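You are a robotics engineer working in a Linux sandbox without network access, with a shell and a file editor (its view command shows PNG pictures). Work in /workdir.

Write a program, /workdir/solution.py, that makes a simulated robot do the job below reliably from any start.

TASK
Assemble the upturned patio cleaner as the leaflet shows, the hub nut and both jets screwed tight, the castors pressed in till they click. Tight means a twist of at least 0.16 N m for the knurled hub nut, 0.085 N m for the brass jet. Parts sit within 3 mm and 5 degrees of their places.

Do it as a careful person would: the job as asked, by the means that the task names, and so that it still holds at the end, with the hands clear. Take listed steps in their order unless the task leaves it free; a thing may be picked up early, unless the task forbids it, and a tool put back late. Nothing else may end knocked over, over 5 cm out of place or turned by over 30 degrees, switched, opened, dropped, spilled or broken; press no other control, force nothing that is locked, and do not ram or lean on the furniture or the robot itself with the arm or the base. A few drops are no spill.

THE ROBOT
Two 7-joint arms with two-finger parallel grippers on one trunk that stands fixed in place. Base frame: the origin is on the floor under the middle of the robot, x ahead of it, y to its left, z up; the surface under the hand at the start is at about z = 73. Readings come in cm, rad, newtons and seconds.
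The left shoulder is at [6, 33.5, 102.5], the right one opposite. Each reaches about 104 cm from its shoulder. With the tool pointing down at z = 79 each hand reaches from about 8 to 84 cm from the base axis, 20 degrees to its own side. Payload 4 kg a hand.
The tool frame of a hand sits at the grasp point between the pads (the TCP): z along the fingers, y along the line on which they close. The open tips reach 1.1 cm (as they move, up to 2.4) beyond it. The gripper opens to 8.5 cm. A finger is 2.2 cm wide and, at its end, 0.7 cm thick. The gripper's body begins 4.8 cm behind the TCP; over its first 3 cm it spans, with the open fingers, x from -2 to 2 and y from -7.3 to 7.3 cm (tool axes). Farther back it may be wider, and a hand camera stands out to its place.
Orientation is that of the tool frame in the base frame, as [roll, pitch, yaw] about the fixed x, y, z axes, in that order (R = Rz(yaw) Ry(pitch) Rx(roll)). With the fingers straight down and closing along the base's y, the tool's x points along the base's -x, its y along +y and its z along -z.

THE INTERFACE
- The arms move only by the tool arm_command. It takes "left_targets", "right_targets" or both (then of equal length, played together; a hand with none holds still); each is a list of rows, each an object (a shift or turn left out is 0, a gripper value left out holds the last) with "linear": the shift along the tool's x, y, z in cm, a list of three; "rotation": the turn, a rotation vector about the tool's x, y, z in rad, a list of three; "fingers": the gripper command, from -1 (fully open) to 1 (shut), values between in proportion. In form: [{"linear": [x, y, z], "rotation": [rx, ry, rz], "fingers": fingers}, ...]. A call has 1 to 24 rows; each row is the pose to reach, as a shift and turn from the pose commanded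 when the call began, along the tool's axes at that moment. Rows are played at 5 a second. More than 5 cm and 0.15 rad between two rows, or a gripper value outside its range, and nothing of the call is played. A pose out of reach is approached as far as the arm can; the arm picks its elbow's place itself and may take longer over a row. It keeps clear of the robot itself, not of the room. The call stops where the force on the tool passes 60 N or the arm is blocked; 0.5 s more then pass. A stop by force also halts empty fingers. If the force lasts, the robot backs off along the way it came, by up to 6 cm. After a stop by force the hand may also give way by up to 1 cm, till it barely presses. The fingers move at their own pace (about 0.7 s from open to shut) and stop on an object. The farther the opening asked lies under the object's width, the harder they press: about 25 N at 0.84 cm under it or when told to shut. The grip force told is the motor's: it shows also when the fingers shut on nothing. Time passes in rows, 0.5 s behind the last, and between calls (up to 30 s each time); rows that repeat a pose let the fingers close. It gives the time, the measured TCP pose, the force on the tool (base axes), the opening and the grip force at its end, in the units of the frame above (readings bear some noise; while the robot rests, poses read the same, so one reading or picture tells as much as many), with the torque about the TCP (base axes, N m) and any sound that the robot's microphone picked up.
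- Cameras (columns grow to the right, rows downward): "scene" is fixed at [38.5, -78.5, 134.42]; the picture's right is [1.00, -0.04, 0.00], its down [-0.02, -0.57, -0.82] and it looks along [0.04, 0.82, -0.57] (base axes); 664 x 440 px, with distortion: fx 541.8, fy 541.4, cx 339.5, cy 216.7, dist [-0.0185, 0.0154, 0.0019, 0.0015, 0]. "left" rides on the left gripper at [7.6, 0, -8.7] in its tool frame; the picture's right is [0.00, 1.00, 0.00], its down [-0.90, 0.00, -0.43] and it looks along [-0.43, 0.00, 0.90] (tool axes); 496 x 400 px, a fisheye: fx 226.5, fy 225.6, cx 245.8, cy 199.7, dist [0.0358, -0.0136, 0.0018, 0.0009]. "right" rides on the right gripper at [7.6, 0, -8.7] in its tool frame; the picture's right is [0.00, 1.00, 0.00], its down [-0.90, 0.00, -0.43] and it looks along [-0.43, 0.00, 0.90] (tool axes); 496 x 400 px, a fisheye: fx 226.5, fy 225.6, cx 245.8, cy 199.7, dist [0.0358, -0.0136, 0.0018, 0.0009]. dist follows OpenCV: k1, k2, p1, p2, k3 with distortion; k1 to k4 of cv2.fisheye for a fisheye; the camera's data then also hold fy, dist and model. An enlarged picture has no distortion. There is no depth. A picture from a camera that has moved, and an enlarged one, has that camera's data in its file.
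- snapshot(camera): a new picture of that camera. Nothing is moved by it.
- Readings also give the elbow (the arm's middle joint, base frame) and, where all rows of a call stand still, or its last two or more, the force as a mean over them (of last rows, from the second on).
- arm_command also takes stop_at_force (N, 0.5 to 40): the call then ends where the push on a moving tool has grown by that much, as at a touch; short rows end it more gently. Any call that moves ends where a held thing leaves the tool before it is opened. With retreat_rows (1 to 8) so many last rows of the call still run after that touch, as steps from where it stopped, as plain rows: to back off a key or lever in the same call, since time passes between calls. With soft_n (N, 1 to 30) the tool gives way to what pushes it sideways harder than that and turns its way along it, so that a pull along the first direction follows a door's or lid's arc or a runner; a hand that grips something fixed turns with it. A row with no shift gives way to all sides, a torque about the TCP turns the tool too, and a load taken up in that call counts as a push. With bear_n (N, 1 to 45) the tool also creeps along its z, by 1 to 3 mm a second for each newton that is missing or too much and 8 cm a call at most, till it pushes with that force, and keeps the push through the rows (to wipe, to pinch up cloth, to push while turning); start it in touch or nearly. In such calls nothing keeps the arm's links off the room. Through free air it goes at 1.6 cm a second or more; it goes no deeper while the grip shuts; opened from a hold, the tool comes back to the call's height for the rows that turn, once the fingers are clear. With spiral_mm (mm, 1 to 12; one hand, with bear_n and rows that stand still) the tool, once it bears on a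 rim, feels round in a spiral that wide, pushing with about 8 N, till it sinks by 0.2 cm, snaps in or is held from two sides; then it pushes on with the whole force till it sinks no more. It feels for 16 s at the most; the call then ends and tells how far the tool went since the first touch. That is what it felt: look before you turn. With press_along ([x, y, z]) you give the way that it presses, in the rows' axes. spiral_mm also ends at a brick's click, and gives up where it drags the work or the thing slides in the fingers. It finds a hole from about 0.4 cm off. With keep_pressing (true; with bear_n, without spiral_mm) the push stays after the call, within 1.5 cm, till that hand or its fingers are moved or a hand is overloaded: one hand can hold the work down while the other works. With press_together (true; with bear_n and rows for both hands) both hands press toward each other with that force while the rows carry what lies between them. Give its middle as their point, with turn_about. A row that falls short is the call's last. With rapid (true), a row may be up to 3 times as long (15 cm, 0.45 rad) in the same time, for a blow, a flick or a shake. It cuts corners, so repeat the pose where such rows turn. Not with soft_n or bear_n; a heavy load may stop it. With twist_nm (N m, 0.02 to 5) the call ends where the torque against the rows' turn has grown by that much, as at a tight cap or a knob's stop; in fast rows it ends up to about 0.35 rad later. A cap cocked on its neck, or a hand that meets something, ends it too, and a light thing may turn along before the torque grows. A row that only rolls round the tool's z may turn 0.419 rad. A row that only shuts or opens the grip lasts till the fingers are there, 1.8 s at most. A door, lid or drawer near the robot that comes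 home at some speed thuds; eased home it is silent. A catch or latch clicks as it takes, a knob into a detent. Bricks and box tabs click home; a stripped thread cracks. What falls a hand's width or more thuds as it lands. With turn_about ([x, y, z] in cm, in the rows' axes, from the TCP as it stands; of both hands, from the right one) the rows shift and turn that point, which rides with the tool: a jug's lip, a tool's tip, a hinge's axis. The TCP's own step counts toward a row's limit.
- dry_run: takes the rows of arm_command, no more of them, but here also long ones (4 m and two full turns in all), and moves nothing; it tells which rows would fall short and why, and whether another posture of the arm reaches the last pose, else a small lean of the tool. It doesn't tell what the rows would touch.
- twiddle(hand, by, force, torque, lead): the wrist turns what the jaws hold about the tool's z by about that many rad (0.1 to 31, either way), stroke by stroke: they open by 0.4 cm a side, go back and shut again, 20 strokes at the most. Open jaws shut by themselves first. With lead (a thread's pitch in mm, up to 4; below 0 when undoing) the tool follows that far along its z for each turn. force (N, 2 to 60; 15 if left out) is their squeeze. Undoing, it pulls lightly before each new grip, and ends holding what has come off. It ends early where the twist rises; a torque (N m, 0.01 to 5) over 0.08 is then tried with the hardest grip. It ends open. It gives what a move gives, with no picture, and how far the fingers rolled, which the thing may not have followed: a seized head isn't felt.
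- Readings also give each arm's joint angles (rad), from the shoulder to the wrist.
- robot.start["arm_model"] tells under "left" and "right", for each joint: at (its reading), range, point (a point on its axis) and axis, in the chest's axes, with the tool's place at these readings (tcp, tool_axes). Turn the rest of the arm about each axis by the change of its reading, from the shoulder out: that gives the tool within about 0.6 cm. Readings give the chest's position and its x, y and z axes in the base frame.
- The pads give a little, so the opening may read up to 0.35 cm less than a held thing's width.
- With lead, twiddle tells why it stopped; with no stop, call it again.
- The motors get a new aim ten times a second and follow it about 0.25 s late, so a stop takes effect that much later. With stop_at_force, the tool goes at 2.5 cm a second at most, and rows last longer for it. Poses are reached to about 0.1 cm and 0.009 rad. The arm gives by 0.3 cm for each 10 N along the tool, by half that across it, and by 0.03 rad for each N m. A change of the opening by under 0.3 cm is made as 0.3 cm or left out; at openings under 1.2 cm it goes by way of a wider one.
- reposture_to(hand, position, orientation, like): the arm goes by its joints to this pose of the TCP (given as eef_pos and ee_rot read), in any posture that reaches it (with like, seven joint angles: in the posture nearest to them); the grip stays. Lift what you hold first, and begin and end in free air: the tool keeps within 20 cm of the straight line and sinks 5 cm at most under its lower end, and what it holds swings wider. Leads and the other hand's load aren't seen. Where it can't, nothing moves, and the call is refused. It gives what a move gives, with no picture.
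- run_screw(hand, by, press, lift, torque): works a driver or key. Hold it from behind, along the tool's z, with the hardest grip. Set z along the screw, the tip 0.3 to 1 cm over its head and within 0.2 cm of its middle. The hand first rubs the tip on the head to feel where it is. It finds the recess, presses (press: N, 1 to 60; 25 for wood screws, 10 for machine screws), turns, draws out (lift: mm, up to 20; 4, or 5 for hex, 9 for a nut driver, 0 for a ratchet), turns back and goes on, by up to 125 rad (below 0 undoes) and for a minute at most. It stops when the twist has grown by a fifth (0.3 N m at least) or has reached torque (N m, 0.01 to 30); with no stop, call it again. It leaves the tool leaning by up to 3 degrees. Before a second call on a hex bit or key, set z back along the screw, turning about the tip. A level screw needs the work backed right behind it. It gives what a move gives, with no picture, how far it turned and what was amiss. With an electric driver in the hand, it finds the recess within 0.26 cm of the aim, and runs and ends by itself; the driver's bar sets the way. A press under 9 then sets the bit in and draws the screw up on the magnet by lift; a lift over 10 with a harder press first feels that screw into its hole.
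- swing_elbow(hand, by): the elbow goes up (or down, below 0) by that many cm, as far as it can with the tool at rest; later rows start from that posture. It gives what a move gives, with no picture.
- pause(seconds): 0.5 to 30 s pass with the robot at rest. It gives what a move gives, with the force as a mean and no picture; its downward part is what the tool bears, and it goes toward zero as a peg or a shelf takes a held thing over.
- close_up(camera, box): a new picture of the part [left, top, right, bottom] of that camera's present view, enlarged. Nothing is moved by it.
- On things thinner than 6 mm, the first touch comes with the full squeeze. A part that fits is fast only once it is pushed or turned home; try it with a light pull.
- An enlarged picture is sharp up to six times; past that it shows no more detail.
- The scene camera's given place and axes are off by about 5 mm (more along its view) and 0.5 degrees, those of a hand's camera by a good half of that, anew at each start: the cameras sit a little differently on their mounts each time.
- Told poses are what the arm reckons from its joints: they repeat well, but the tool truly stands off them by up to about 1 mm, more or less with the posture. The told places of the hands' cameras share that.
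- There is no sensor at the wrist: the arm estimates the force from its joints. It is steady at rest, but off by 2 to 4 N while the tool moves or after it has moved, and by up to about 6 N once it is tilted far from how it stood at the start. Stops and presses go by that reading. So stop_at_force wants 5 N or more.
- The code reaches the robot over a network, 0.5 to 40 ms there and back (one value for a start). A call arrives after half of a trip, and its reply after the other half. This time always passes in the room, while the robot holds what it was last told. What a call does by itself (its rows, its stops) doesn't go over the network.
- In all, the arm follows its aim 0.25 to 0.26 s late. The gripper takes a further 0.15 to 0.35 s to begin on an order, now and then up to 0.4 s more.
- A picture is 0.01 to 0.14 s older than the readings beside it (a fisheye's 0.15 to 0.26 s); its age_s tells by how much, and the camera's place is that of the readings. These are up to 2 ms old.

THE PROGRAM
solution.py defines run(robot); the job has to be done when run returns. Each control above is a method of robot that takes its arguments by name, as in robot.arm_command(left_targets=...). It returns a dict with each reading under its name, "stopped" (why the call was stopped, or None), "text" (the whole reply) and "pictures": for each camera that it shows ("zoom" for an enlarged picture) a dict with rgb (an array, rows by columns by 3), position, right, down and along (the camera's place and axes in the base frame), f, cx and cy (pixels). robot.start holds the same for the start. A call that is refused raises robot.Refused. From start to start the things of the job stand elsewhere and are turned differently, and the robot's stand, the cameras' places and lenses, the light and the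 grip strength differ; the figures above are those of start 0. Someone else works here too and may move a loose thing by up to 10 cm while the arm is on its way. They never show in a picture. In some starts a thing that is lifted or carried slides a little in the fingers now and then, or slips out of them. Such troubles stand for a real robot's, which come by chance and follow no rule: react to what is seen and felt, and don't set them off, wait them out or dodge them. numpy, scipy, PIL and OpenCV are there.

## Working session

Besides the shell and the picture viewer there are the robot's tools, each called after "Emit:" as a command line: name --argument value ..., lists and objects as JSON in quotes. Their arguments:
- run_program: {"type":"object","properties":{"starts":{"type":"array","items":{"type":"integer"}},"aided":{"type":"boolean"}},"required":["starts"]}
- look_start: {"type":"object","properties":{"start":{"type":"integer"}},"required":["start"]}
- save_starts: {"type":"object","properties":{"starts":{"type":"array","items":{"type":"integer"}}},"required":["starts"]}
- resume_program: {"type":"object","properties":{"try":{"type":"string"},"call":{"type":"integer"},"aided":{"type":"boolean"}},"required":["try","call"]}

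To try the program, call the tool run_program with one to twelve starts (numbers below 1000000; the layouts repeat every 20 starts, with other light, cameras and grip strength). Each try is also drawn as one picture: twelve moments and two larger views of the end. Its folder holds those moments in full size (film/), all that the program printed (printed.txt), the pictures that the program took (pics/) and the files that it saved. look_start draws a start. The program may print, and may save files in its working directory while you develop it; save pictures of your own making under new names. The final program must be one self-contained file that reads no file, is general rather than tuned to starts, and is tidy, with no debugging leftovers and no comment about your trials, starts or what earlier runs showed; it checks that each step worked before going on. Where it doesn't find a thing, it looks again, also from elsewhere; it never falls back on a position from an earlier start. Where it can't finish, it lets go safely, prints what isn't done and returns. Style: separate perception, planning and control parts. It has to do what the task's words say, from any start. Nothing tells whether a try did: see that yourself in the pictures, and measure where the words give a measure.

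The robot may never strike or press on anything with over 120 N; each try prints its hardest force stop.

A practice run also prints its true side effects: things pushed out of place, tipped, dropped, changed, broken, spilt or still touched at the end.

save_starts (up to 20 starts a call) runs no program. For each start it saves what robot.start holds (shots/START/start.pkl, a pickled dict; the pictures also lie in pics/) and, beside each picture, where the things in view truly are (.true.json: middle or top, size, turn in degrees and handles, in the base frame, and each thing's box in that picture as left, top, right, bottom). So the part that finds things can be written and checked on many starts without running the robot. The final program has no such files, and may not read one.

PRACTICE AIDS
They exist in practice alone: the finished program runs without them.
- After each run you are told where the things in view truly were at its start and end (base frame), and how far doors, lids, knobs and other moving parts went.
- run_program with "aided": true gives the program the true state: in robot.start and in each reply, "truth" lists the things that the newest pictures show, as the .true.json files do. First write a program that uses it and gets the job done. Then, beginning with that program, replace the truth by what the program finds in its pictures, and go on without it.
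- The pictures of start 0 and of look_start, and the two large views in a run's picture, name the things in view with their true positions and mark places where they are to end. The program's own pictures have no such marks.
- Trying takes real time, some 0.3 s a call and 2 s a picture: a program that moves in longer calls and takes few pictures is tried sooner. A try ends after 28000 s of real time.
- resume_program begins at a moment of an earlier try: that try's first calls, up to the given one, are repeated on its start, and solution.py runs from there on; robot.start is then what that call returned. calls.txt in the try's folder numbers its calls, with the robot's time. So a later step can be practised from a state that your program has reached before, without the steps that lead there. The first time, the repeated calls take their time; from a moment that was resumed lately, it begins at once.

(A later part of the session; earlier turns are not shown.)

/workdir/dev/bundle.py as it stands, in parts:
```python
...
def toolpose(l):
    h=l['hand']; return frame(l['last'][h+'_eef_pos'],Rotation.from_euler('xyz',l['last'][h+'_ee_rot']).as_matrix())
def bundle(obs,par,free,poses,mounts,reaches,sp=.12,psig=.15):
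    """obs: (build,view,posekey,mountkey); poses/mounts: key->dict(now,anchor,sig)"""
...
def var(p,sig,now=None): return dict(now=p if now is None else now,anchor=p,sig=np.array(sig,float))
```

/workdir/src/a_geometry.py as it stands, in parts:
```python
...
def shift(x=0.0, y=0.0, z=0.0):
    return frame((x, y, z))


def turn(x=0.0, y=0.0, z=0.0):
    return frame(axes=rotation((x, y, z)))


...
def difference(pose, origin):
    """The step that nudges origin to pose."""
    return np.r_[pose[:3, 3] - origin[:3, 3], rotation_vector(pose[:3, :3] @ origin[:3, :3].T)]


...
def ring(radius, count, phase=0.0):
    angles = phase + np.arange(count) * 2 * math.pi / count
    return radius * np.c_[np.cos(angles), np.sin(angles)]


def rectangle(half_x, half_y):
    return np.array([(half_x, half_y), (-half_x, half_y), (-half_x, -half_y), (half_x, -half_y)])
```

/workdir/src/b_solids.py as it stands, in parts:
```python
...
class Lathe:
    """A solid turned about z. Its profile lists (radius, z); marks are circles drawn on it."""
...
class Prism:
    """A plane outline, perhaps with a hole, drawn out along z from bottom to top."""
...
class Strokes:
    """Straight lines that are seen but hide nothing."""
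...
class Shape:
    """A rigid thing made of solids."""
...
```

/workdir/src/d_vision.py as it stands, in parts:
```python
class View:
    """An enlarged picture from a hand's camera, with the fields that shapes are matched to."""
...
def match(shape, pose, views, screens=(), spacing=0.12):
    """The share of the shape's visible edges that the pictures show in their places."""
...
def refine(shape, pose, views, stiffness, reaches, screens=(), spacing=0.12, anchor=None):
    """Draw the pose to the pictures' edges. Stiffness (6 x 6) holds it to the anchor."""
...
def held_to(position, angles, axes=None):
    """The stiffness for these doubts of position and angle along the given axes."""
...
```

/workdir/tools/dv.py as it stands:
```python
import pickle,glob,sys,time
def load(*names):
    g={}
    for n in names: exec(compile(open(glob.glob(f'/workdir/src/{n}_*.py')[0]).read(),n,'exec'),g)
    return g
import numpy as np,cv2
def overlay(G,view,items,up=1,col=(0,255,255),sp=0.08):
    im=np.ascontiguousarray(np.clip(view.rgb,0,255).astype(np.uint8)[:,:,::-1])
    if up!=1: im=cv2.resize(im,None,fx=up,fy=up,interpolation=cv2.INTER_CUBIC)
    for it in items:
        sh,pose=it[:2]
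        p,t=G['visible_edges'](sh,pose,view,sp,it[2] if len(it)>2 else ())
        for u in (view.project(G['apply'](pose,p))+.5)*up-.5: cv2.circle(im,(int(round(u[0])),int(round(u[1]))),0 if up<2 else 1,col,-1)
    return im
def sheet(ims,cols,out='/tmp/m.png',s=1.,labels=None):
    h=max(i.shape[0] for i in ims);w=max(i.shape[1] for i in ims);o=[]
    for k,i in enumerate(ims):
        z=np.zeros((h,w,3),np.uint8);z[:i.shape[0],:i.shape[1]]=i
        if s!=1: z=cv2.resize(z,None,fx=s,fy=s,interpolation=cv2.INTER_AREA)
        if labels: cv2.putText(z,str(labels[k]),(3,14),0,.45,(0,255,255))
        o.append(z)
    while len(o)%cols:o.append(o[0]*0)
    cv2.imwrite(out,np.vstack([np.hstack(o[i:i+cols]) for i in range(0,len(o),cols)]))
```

View /tmp/m.png

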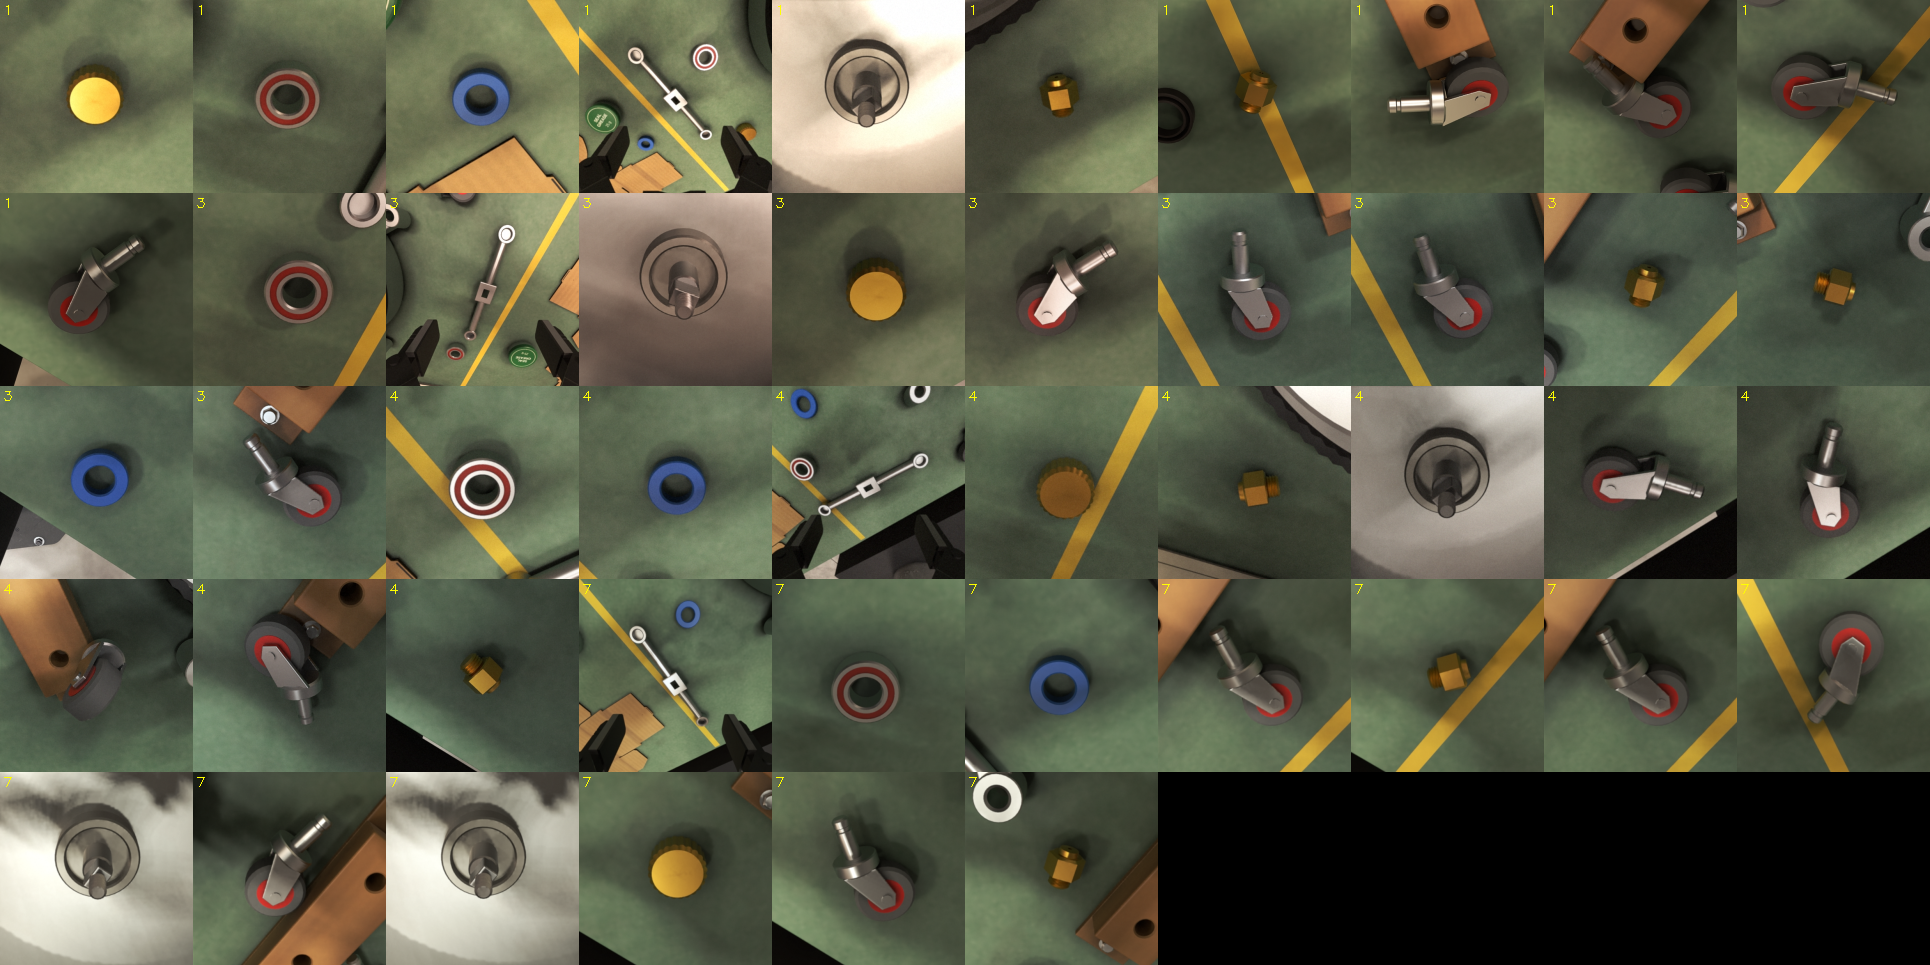

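```bash
cd /workdir && cat > dev/builders.py <<'EOF'
exec(open('/workdir/dev/bundle.py').read())
np.set_printoptions(suppress=True,precision=3,linewidth=170)
class N:
    def __init__(s,p,pre): s.__dict__.update({k[len(pre):]:v for k,v in p.items() if k.startswith(pre)})
def fing(p,op):
    g=N(p,'f_'); y0=g.yo if op else -g.sq; t=g.zo if op else g.zs; a=1.1; L=[]
    for s in(-1,1):
        for y in ([0] if op else [])+[g.t1,g.t2]: L.append(((a,s*(y0+y),t-g.L),(a,s*(y0+y),t-.7)))
        L.append(((a,s*y0,t-g.L),(a,s*(y0+g.t2),t-g.L)))
        L.append(((1.,s*y0,t-g.sz),(1.,s*(y0+g.t2),t-g.sz)))
        if op:
            L.append(((-.5,s*y0,t),(.5,s*y0,t))); L.append(((-g.a2,s*y0,t-3.6),(-g.a2,s*y0,t-.7)))
        else:
            L.append(((.65,s*.7,t-g.bz),(.65,s*1.1,t-g.bz))); L.append(((.65,s*g.by,t-1.5),(.65,s*g.by,t-3.6)))
    return Shape(Strokes(L))
fo=lambda p:fing(p,1); fs=lambda p:fing(p,0)
def brg(p):
    g=N(p,'b_'); return Shape(Lathe([(g.ri,0),(g.ro,0),(g.ro,g.h-g.c),(g.ro-g.c,g.h),(g.ri+g.c,g.h),(g.ri,g.h-g.c)],marks=[(g.a,g.h),(g.b,g.h)]))
def col(p):
    g=N(p,'c_'); return Shape(Lathe([(g.ri,0),(g.ro,0),(g.ro,g.h-g.c),(g.ro-g.c,g.h),(g.ri+g.c2,g.h),(g.ri,g.h-g.c2)]))
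def nut(p):
    g=N(p,'n_'); return Shape(Lathe([(0,0),(g.ro,0),(g.ro,g.h-g.c),(g.rt,g.h),(0,g.h)]))
def hub(p):
    g=N(p,'h_'); return Shape(Lathe([(0,g.fz),(g.cr,g.fz),(g.cr,g.ct-.1),(g.cr-.1,g.ct),(g.ci+g.cc,g.ct),(g.ci,g.ct-g.cc),(g.ci,g.cf),(g.sr,g.cf),(g.sr,g.sz-.1),(g.sr-.1,g.sz),(0,g.sz)]),
        Prism(rectangle(g.kx,g.ky),g.sz,g.kz),Lathe([(0,g.kz),(g.tr,g.kz),(g.tr,g.tz),(0,g.tz)]))
def bar(p):
    g=N(p,'r_'); S=[Prism(rectangle(g.bx,g.by),0,g.h,hole=rectangle(g.kx,g.ky))]
    for s in (0,math.pi):
        S.append(Lathe([(0,0),(g.r,0),(g.r,g.h2),(g.hr+g.c,g.h2),(g.hr,g.h2-g.c),(g.hr,g.hb),(0,g.hb)],turn(z=s)@shift(g.L)))
        S.append(Lathe([(0,1.3),(g.tr,1.3),(g.tr,g.L-.8),(0,g.L-.8)],turn(z=s)@shift(z=g.tz)@turn(y=math.pi/2)))
    return Shape(*S)
def jet(p):
    g=N(p,'j_'); return Shape(Lathe([(0,0),(g.r-.1,0),(g.r,.1),(g.r,g.a),(0,g.a)]),Prism(ring(g.R,6),g.a,g.b),Lathe([(0,g.b),(g.n,g.b),(g.n,g.t),(0,g.t)]))
def castor(p):
    g=N(p,'k_'); W=shift(g.wx,0,g.wz)@turn(x=math.pi/2)
    fork=[(g.f0,g.cz),(g.f1,g.cz),(g.f2x,g.f2z),(g.f3x,g.f3z),(g.f4x,g.f4z)]
    return Shape(Lathe([(0,0),(g.r-.1,0),(g.r,.1),(g.r,g.sz),(g.cr,g.sz),(g.cr,g.cz),(0,g.cz)],marks=[(g.r,g.m1),(g.r,g.m2)]),
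      Lathe([(0,-g.ww),(g.wr-g.wc,-g.ww),(g.wr,-g.ww+g.wd),(g.wr,g.ww-g.wd),(g.wr-g.wc,g.ww),(0,g.ww)],W,marks=[(g.hr,g.ww),(g.hr,-g.ww)]),
      Prism(fork,g.p0,g.p1,turn(x=math.pi/2)),Prism(fork,-g.p1,-g.p0,turn(x=math.pi/2)))
def P(pre,**k): return {pre+a:b for a,b in k.items()}
PAR={**P('f_',yo=4.26,sq=.02,zo=1.1,zs=2.38,a2=1.1,L=3.75,t1=.12,t2=.65,sz=.27,bz=.8,by=1.3),
 **P('b_',ri=.75,ro=1.6,h=1.28,c=.083,a=1.025,b=1.325),**P('c_',ri=.75,ro=1.4,h=.8,c=.056,c2=.078),**P('n_',ro=1.39,h=1.47,c=.21,rt=1.21),
 **P('h_',fz=.28,cr=2.2,ct=1.68,ci=1.62,cc=.1,cf=1.08,sr=.733,sz=3.18,kx=.585,ky=.38,kz=4.31,tr=.387,tz=5.49),
 **P('r_',bx=1.43,by=1.16,h=1.18,kx=.63,ky=.43,r=1.,h2=1.18,hr=.585,c=.1,hb=.37,L=7.8,tr=.52,tz=.57),**P('j_',r=.5,a=.61,R=.923,b=1.6,n=.45,t=1.97),
 **P('k_',r=.4,sz=2.,cr=1.08,cz=2.65,m1=.42,m2=.62,wx=-.75,wz=4.27,wr=1.5,ww=.6,wc=.13,wd=.13,hr=.92,p0=.75,p1=.9,f0=-.8,f1=.75,f2x=-.33,f2z=4.65,f3x=-.88,f3z=4.87,f4x=-1.32,f4z=4.3)}
def keys(pre,but=()): return [k for k in PAR if k.startswith(pre) and k[2:] not in but]
EOF
cat > /tmp/f.py <<'EOF'
exec(open('/workdir/dev/builders.py').read())
obs=[];poses={};mounts={}; ob2=[]
B={'ball bearing':brg,'seal collar':col,'knurled hub nut':nut,'patio cleaner deck':hub,'spray bar':bar}
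for s in range(1,11):
    for i,l in enumerate(log(s)):
        mk=(s,l['hand']); mounts.setdefault(mk,var(np.eye(4),[.3,.3,.5,.005,.005,.005]))
        if l['tag'] in('open','shut'):
            poses[s,i]=var(toolpose(l),[1e-5]*6)
            obs.append((fo if l['tag']=='open' else fs,View(l['pic']),(s,i),mk))
        elif 'was' in l and l['was']['name'] in B:
            t=l['was']; poses[s,i]=var(shift(*t['centre'][:2],73)@turn(z=math.radians(t['yaw'])),[.06,.06,.04,1e-4,1e-4,.01])
            ob2.append((B[t['name']],View(l['pic']),(s,i),mk))
par=dict(PAR)
bundle(obs,par,[],poses,mounts,[.4,.25,.12,.08])
par=bundle(obs,par,keys('f_',['yo','zs']),poses,mounts,[.06,.04,.02])
print({k:round(float(par[k]),3) for k in keys('f_')})
par=bundle(obs+ob2,par,[],poses,mounts,[.1,.06,.04])
par=bundle(obs+ob2,par,keys('f_')+['b_h','b_a','b_b','b_c','c_h','n_h','n_ro','n_rt','h_ct','h_cr','h_fz','h_tz','h_kz','h_sz','h_cf','h_ci','r_L','r_h','r_h2','r_by','r_bx','r_r'],poses,mounts,[.04,.03,.02,.015])
print({k:round(float(v),3) for k,v in par.items() if v!=PAR[k]})
M=np.array([difference(m['now'],np.eye(4)) for m in mounts.values()]); print(M.mean(0),M.std(0))
print([round(float(np.mean([match(b(par),poses[pk]['now'],[v]) for b,v,pk,mk in obs if mk==k])),2) for k in mounts])
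for b in B.values():
    E=np.array([difference(poses[pk]['now'],poses[pk]['anchor'])[:3] for bb,v,pk,mk in ob2 if bb is b]); print(b.__name__,E.mean(0),E.std(0),np.round([match(b(par),poses[pk]['now'],[v]) for bb,v,pk,mk in ob2 if bb is b],2))
pickle.dump((par,{k:m['now'] for k,m in mounts.items()}),open('/tmp/mounts.pkl','wb'))
sheet([overlay(G,v,[(b(par),poses[pk]['now'])]) for b,v,pk,mk in obs[3:6]+ob2[:5]],4)
EOF
time python3 /tmp/f.py
```

```text
{'f_yo': 4.26, 'f_sq': -0.064, 'f_zo': 1.122, 'f_zs': 2.38, 'f_a2': 1.316, 'f_L': 3.946, 'f_t1': 0.005, 'f_t2': 0.487, 'f_sz': 0.515, 'f_bz': 0.859, 'f_by': 1.226}
{'f_yo': 4.407, 'f_sq': -0.067, 'f_zo': 1.47, 'f_zs': 2.773, 'f_a2': 1.401, 'f_L': 4.081, 'f_t1': 0.005, 'f_t2': 0.503, 'f_sz': 0.537, 'f_bz': 0.912, 'f_by': 1.265, 'b_h': 1.259, 'b_c': 0.079, 'b_a': 1.031, 'b_b': 1.327, 'c_h': 0.758, 'n_ro': 1.382, 'n_rt': 1.209, 'h_fz': 0.346, 'h_cr': 2.201, 'h_ct': 1.732, 'h_ci': 1.623, 'h_cf': 1.149, 'h_sz': 3.233, 'h_kz': 4.354, 'h_tz': 5.435, 'r_bx': 1.439, 'r_by': 1.138, 'r_h': 1.178, 'r_r': 0.966, 'r_h2': 1.204, 'r_L': 7.789}
[ 0.061  0.065  0.012  0.     0.001 -0.   ] [0.147 0.254 0.381 0.003 0.003 0.002]
[0.93, 0.93, 0.93, 0.91, 0.89, 0.6, 0.91, 0.88, 0.91, 0.93, 0.9, 0.93, 0.83, 0.88, 0.93, 0.86, 0.89, 0.87, 0.9, 0.9]
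brg [0.028 0.011 0.006] [0.038 0.041 0.008] [0.81 0.87 0.86 0.84 0.85 0.89 0.9  0.91 0.86 0.89]
col [0.017 0.006 0.014] [0.056 0.038 0.013] [0.91 0.93 0.91 0.91 0.83 0.88 0.93 0.94 0.92 0.95]
nut [ 0.018 -0.003  0.001] [0.064 0.038 0.009] [0.78 0.79 0.79 0.22 0.73 0.79 0.79 0.81 0.82 0.81]
hub [-0.016  0.006  0.001] [0.052 0.035 0.019] [0.83 0.82 0.86 0.8  0.84 0.89 0.8  0.81 0.88 0.84 0.85]
bar [ 0.037 -0.019 -0.018] [0.057 0.046 0.016] [0.6  0.68 0.67 0.67 0.78 0.72 0.62 0.67 0.73 0.71]
real	1m1.882s
user	1m18.197s
sys	0m3.159s
```

View /tmp/m.png

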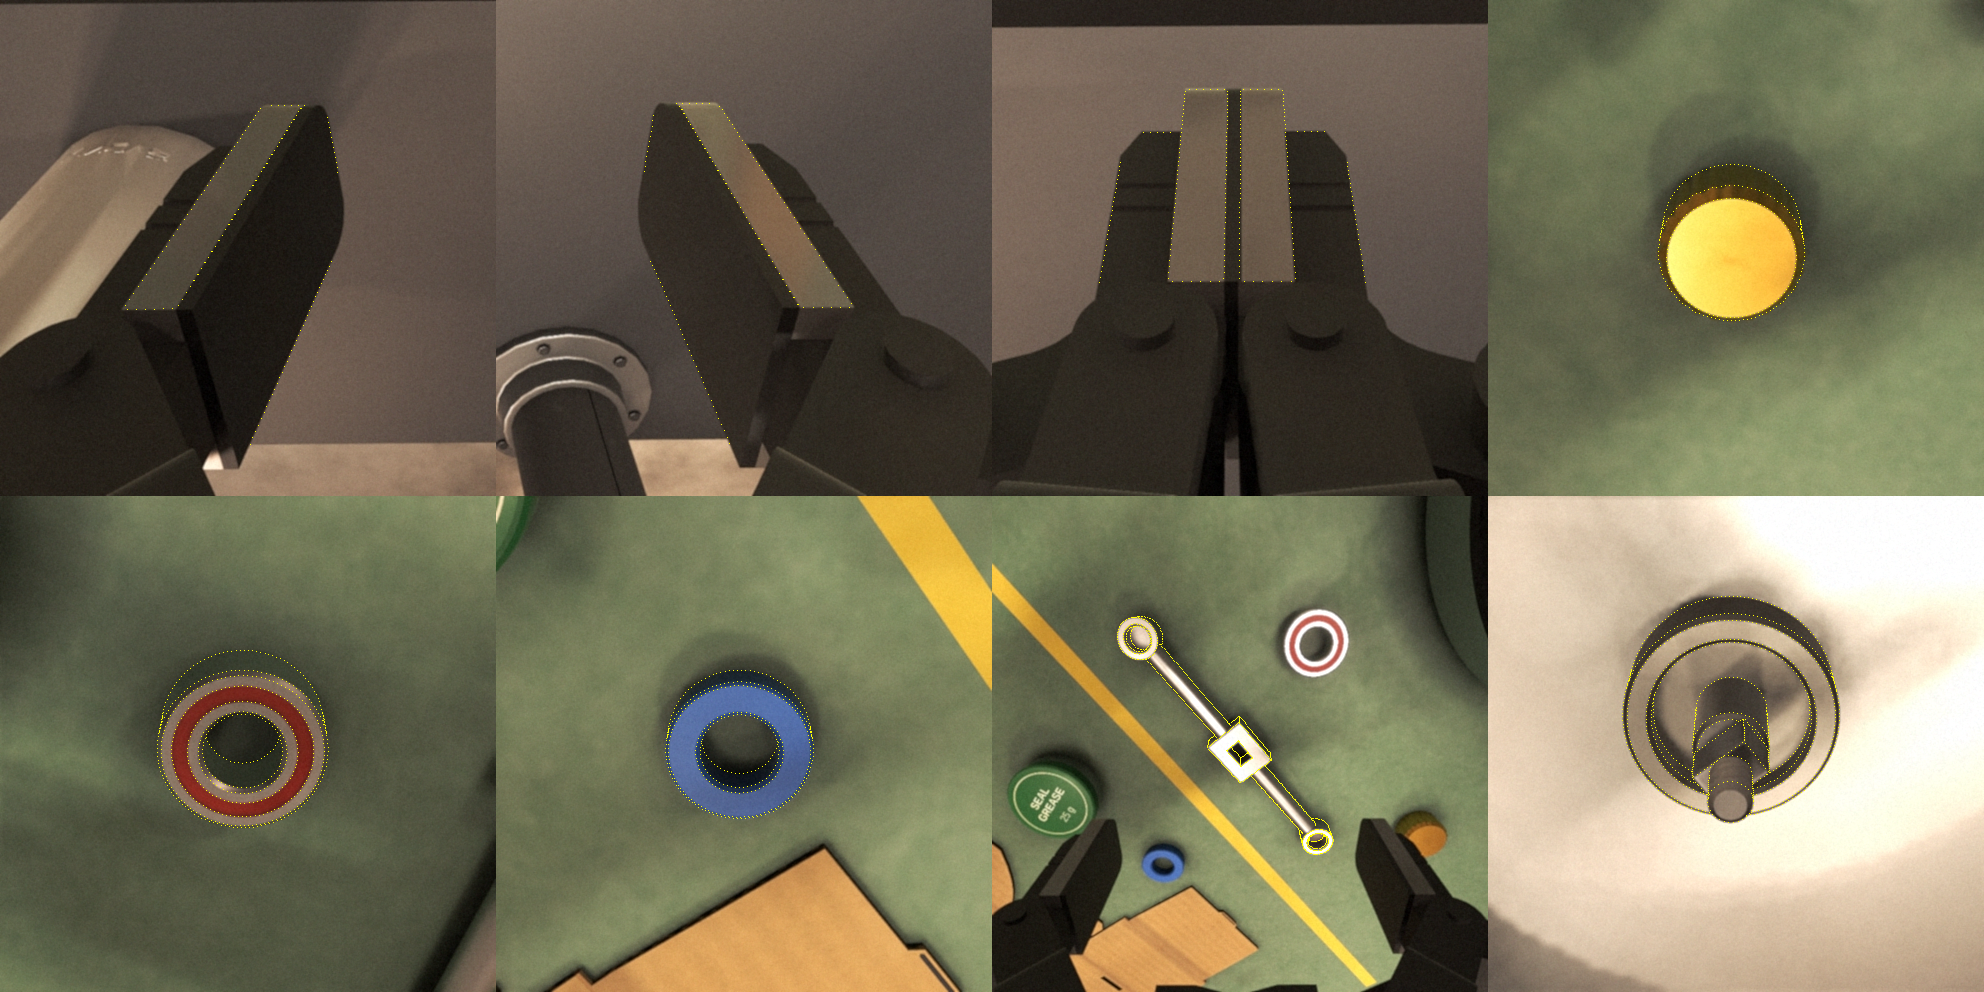

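```bash
cd /workdir && python3 - <<'EOF'
s=open('dev/builders.py').read()
s=s.replace("for y in ([0] if op else [])+[g.t1,g.t2]:","for y in [0,g.t2]:")
s=s.replace("L.append(((-.5,s*y0,t),(.5,s*y0,t))); L.append(((-g.a2,s*y0,t-3.6),(-g.a2,s*y0,t-.7)))","L.append(((-.5,s*(y0-g.t1),t),(.5,s*(y0-g.t1),t))); L.append(((-a,s*(y0-g.t1),t-3.6),(-a,s*(y0-g.t1),t-.7)))")
s=s.replace("yo=4.26,sq=.02,zo=1.1,zs=2.38,a2=1.1,L=3.75,t1=.12,t2=.65,sz=.27,bz=.8,by=1.3","yo=4.4,sq=-.07,zo=1.2,zs=2.5,L=3.85,t1=.13,t2=.5,sz=.3,bz=.7,by=1.26")
open('dev/builders.py','w').write(s)
EOF
cat > /tmp/f.py <<'EOF'
exec(open('/workdir/dev/builders.py').read())
old,M0=pickle.load(open('/tmp/mounts.pkl','rb'))
obs=[];poses={};mounts={}; ob2=[]; ob3=[]
B={'ball bearing':brg,'seal collar':col,'knurled hub nut':nut,'patio cleaner deck':hub,'spray bar':bar}
par={**old,**{k:PAR[k] for k in keys('f_')}}
for s in range(1,11):
    for i,l in enumerate(log(s)):
        mk=(s,l['hand'])
        if mk==(3,'right'): continue
        mounts.setdefault(mk,var(np.eye(4),[.3,.3,.5,.005,.005,.005],M0[mk]))
        if l['tag'] in('open','shut'):
            poses[s,i]=var(toolpose(l),[1e-5]*6)
            obs.append((fo if l['tag']=='open' else fs,View(l['pic']),(s,i),mk))
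        elif 'was' in l:
            t=l['was']; Z=shift(*t['centre'][:2],73)@turn(z=math.radians(t['yaw']))
            if t['name'] in B:
                poses[s,i]=var(Z,[.06,.06,.04,1e-4,1e-4,.01]); ob2.append((B[t['name']],View(l['pic']),(s,i),mk))
            elif 'jet' in t['name']:
                poses[s,i]=var(Z@shift(z=.8)@turn(x=math.pi/2)@shift(z=-.985),[.06,.06,.04,1e-3,1e-3,.01]); ob3.append((jet,View(l['pic']),(s,i),mk))
            elif t['centre'][2]==74.0:
                v=View(l['pic'],M0[mk]); c=[Z@shift(z=1.02)@turn(x=math.pi/2+.035)@turn(z=f)@shift(.585,0,-2.885) for f in(-.09,math.pi+.09)]
                c=[refine(castor(par),p,[v],held_to([.06,.06,.05],[.05,.05,.02]),[.12,.08,.05]) for p in c]
                p=max(c,key=lambda p:match(castor(par),p,[v])); poses[s,i]=var(p,[.06,.06,.05,.05,.05,.03]); ob3.append((castor,v,(s,i),mk))
fixed={k:var(m['now'],[1e-5]*6) for k,m in mounts.items()}
par=bundle(obs,par,keys('f_'),poses,fixed,[.15,.1,.06,.03])
par=bundle(obs+ob2,par,keys('f_')+['b_h','c_h','n_h','h_ct','h_cr','h_fz','h_tz','h_kz','h_sz','h_cf','r_L','r_h'],poses,mounts,[.06,.04,.02,.015])
fixed={k:var(m['now'],[1e-5]*6) for k,m in mounts.items()}
par=bundle(ob3,par,keys('j_')+keys('k_'),poses,fixed,[.08,.05,.03,.02,.015])
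print({k:round(float(v),3) for k,v in par.items() if v!=PAR[k]})
M=np.array([difference(m['now'],np.eye(4)) for m in mounts.values()]); print(M.mean(0),M.std(0))
print([round(float(np.mean([match(b(par),poses[pk]['now'],[v]) for b,v,pk,mk in obs if mk==k])),2) for k in mounts])
for b in list(B.values())+[jet,castor]:
    E=np.array([difference(poses[pk]['now'],poses[pk]['anchor'])[:3] for bb,v,pk,mk in ob2+ob3 if bb is b]); print(b.__name__,E.mean(0),E.std(0),np.round([match(b(par),poses[pk]['now'],[v]) for bb,v,pk,mk in ob2+ob3 if bb is b],2))
R=np.array([poses[pk]['now'][2]-(0,0,0,73) for bb,v,pk,mk in ob3 if bb is castor]); print(np.median(R,0),R.std(0),(R[:,1]>0).mean())
pickle.dump((par,{k:m['now'] for k,m in mounts.items()}),open('/tmp/mounts2.pkl','wb'))
sheet([overlay(G,v,[(b(par),poses[pk]['now'])],2)[200:800,200:800] for b,v,pk,mk in [ob3[i] for i in(0,2,3,6,8,10)]],3)
EOF
time python3 /tmp/f.py
```

```text
Traceback (most recent call last):
  File "/tmp/f.py", line 29, in <module>
    print({k:round(float(v),3) for k,v in par.items() if v!=PAR[k]})
                                                            ~~~^^^
KeyError: 'f_a2'

real	1m35.734s
user	1m43.193s
sys	0m2.:00s
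```

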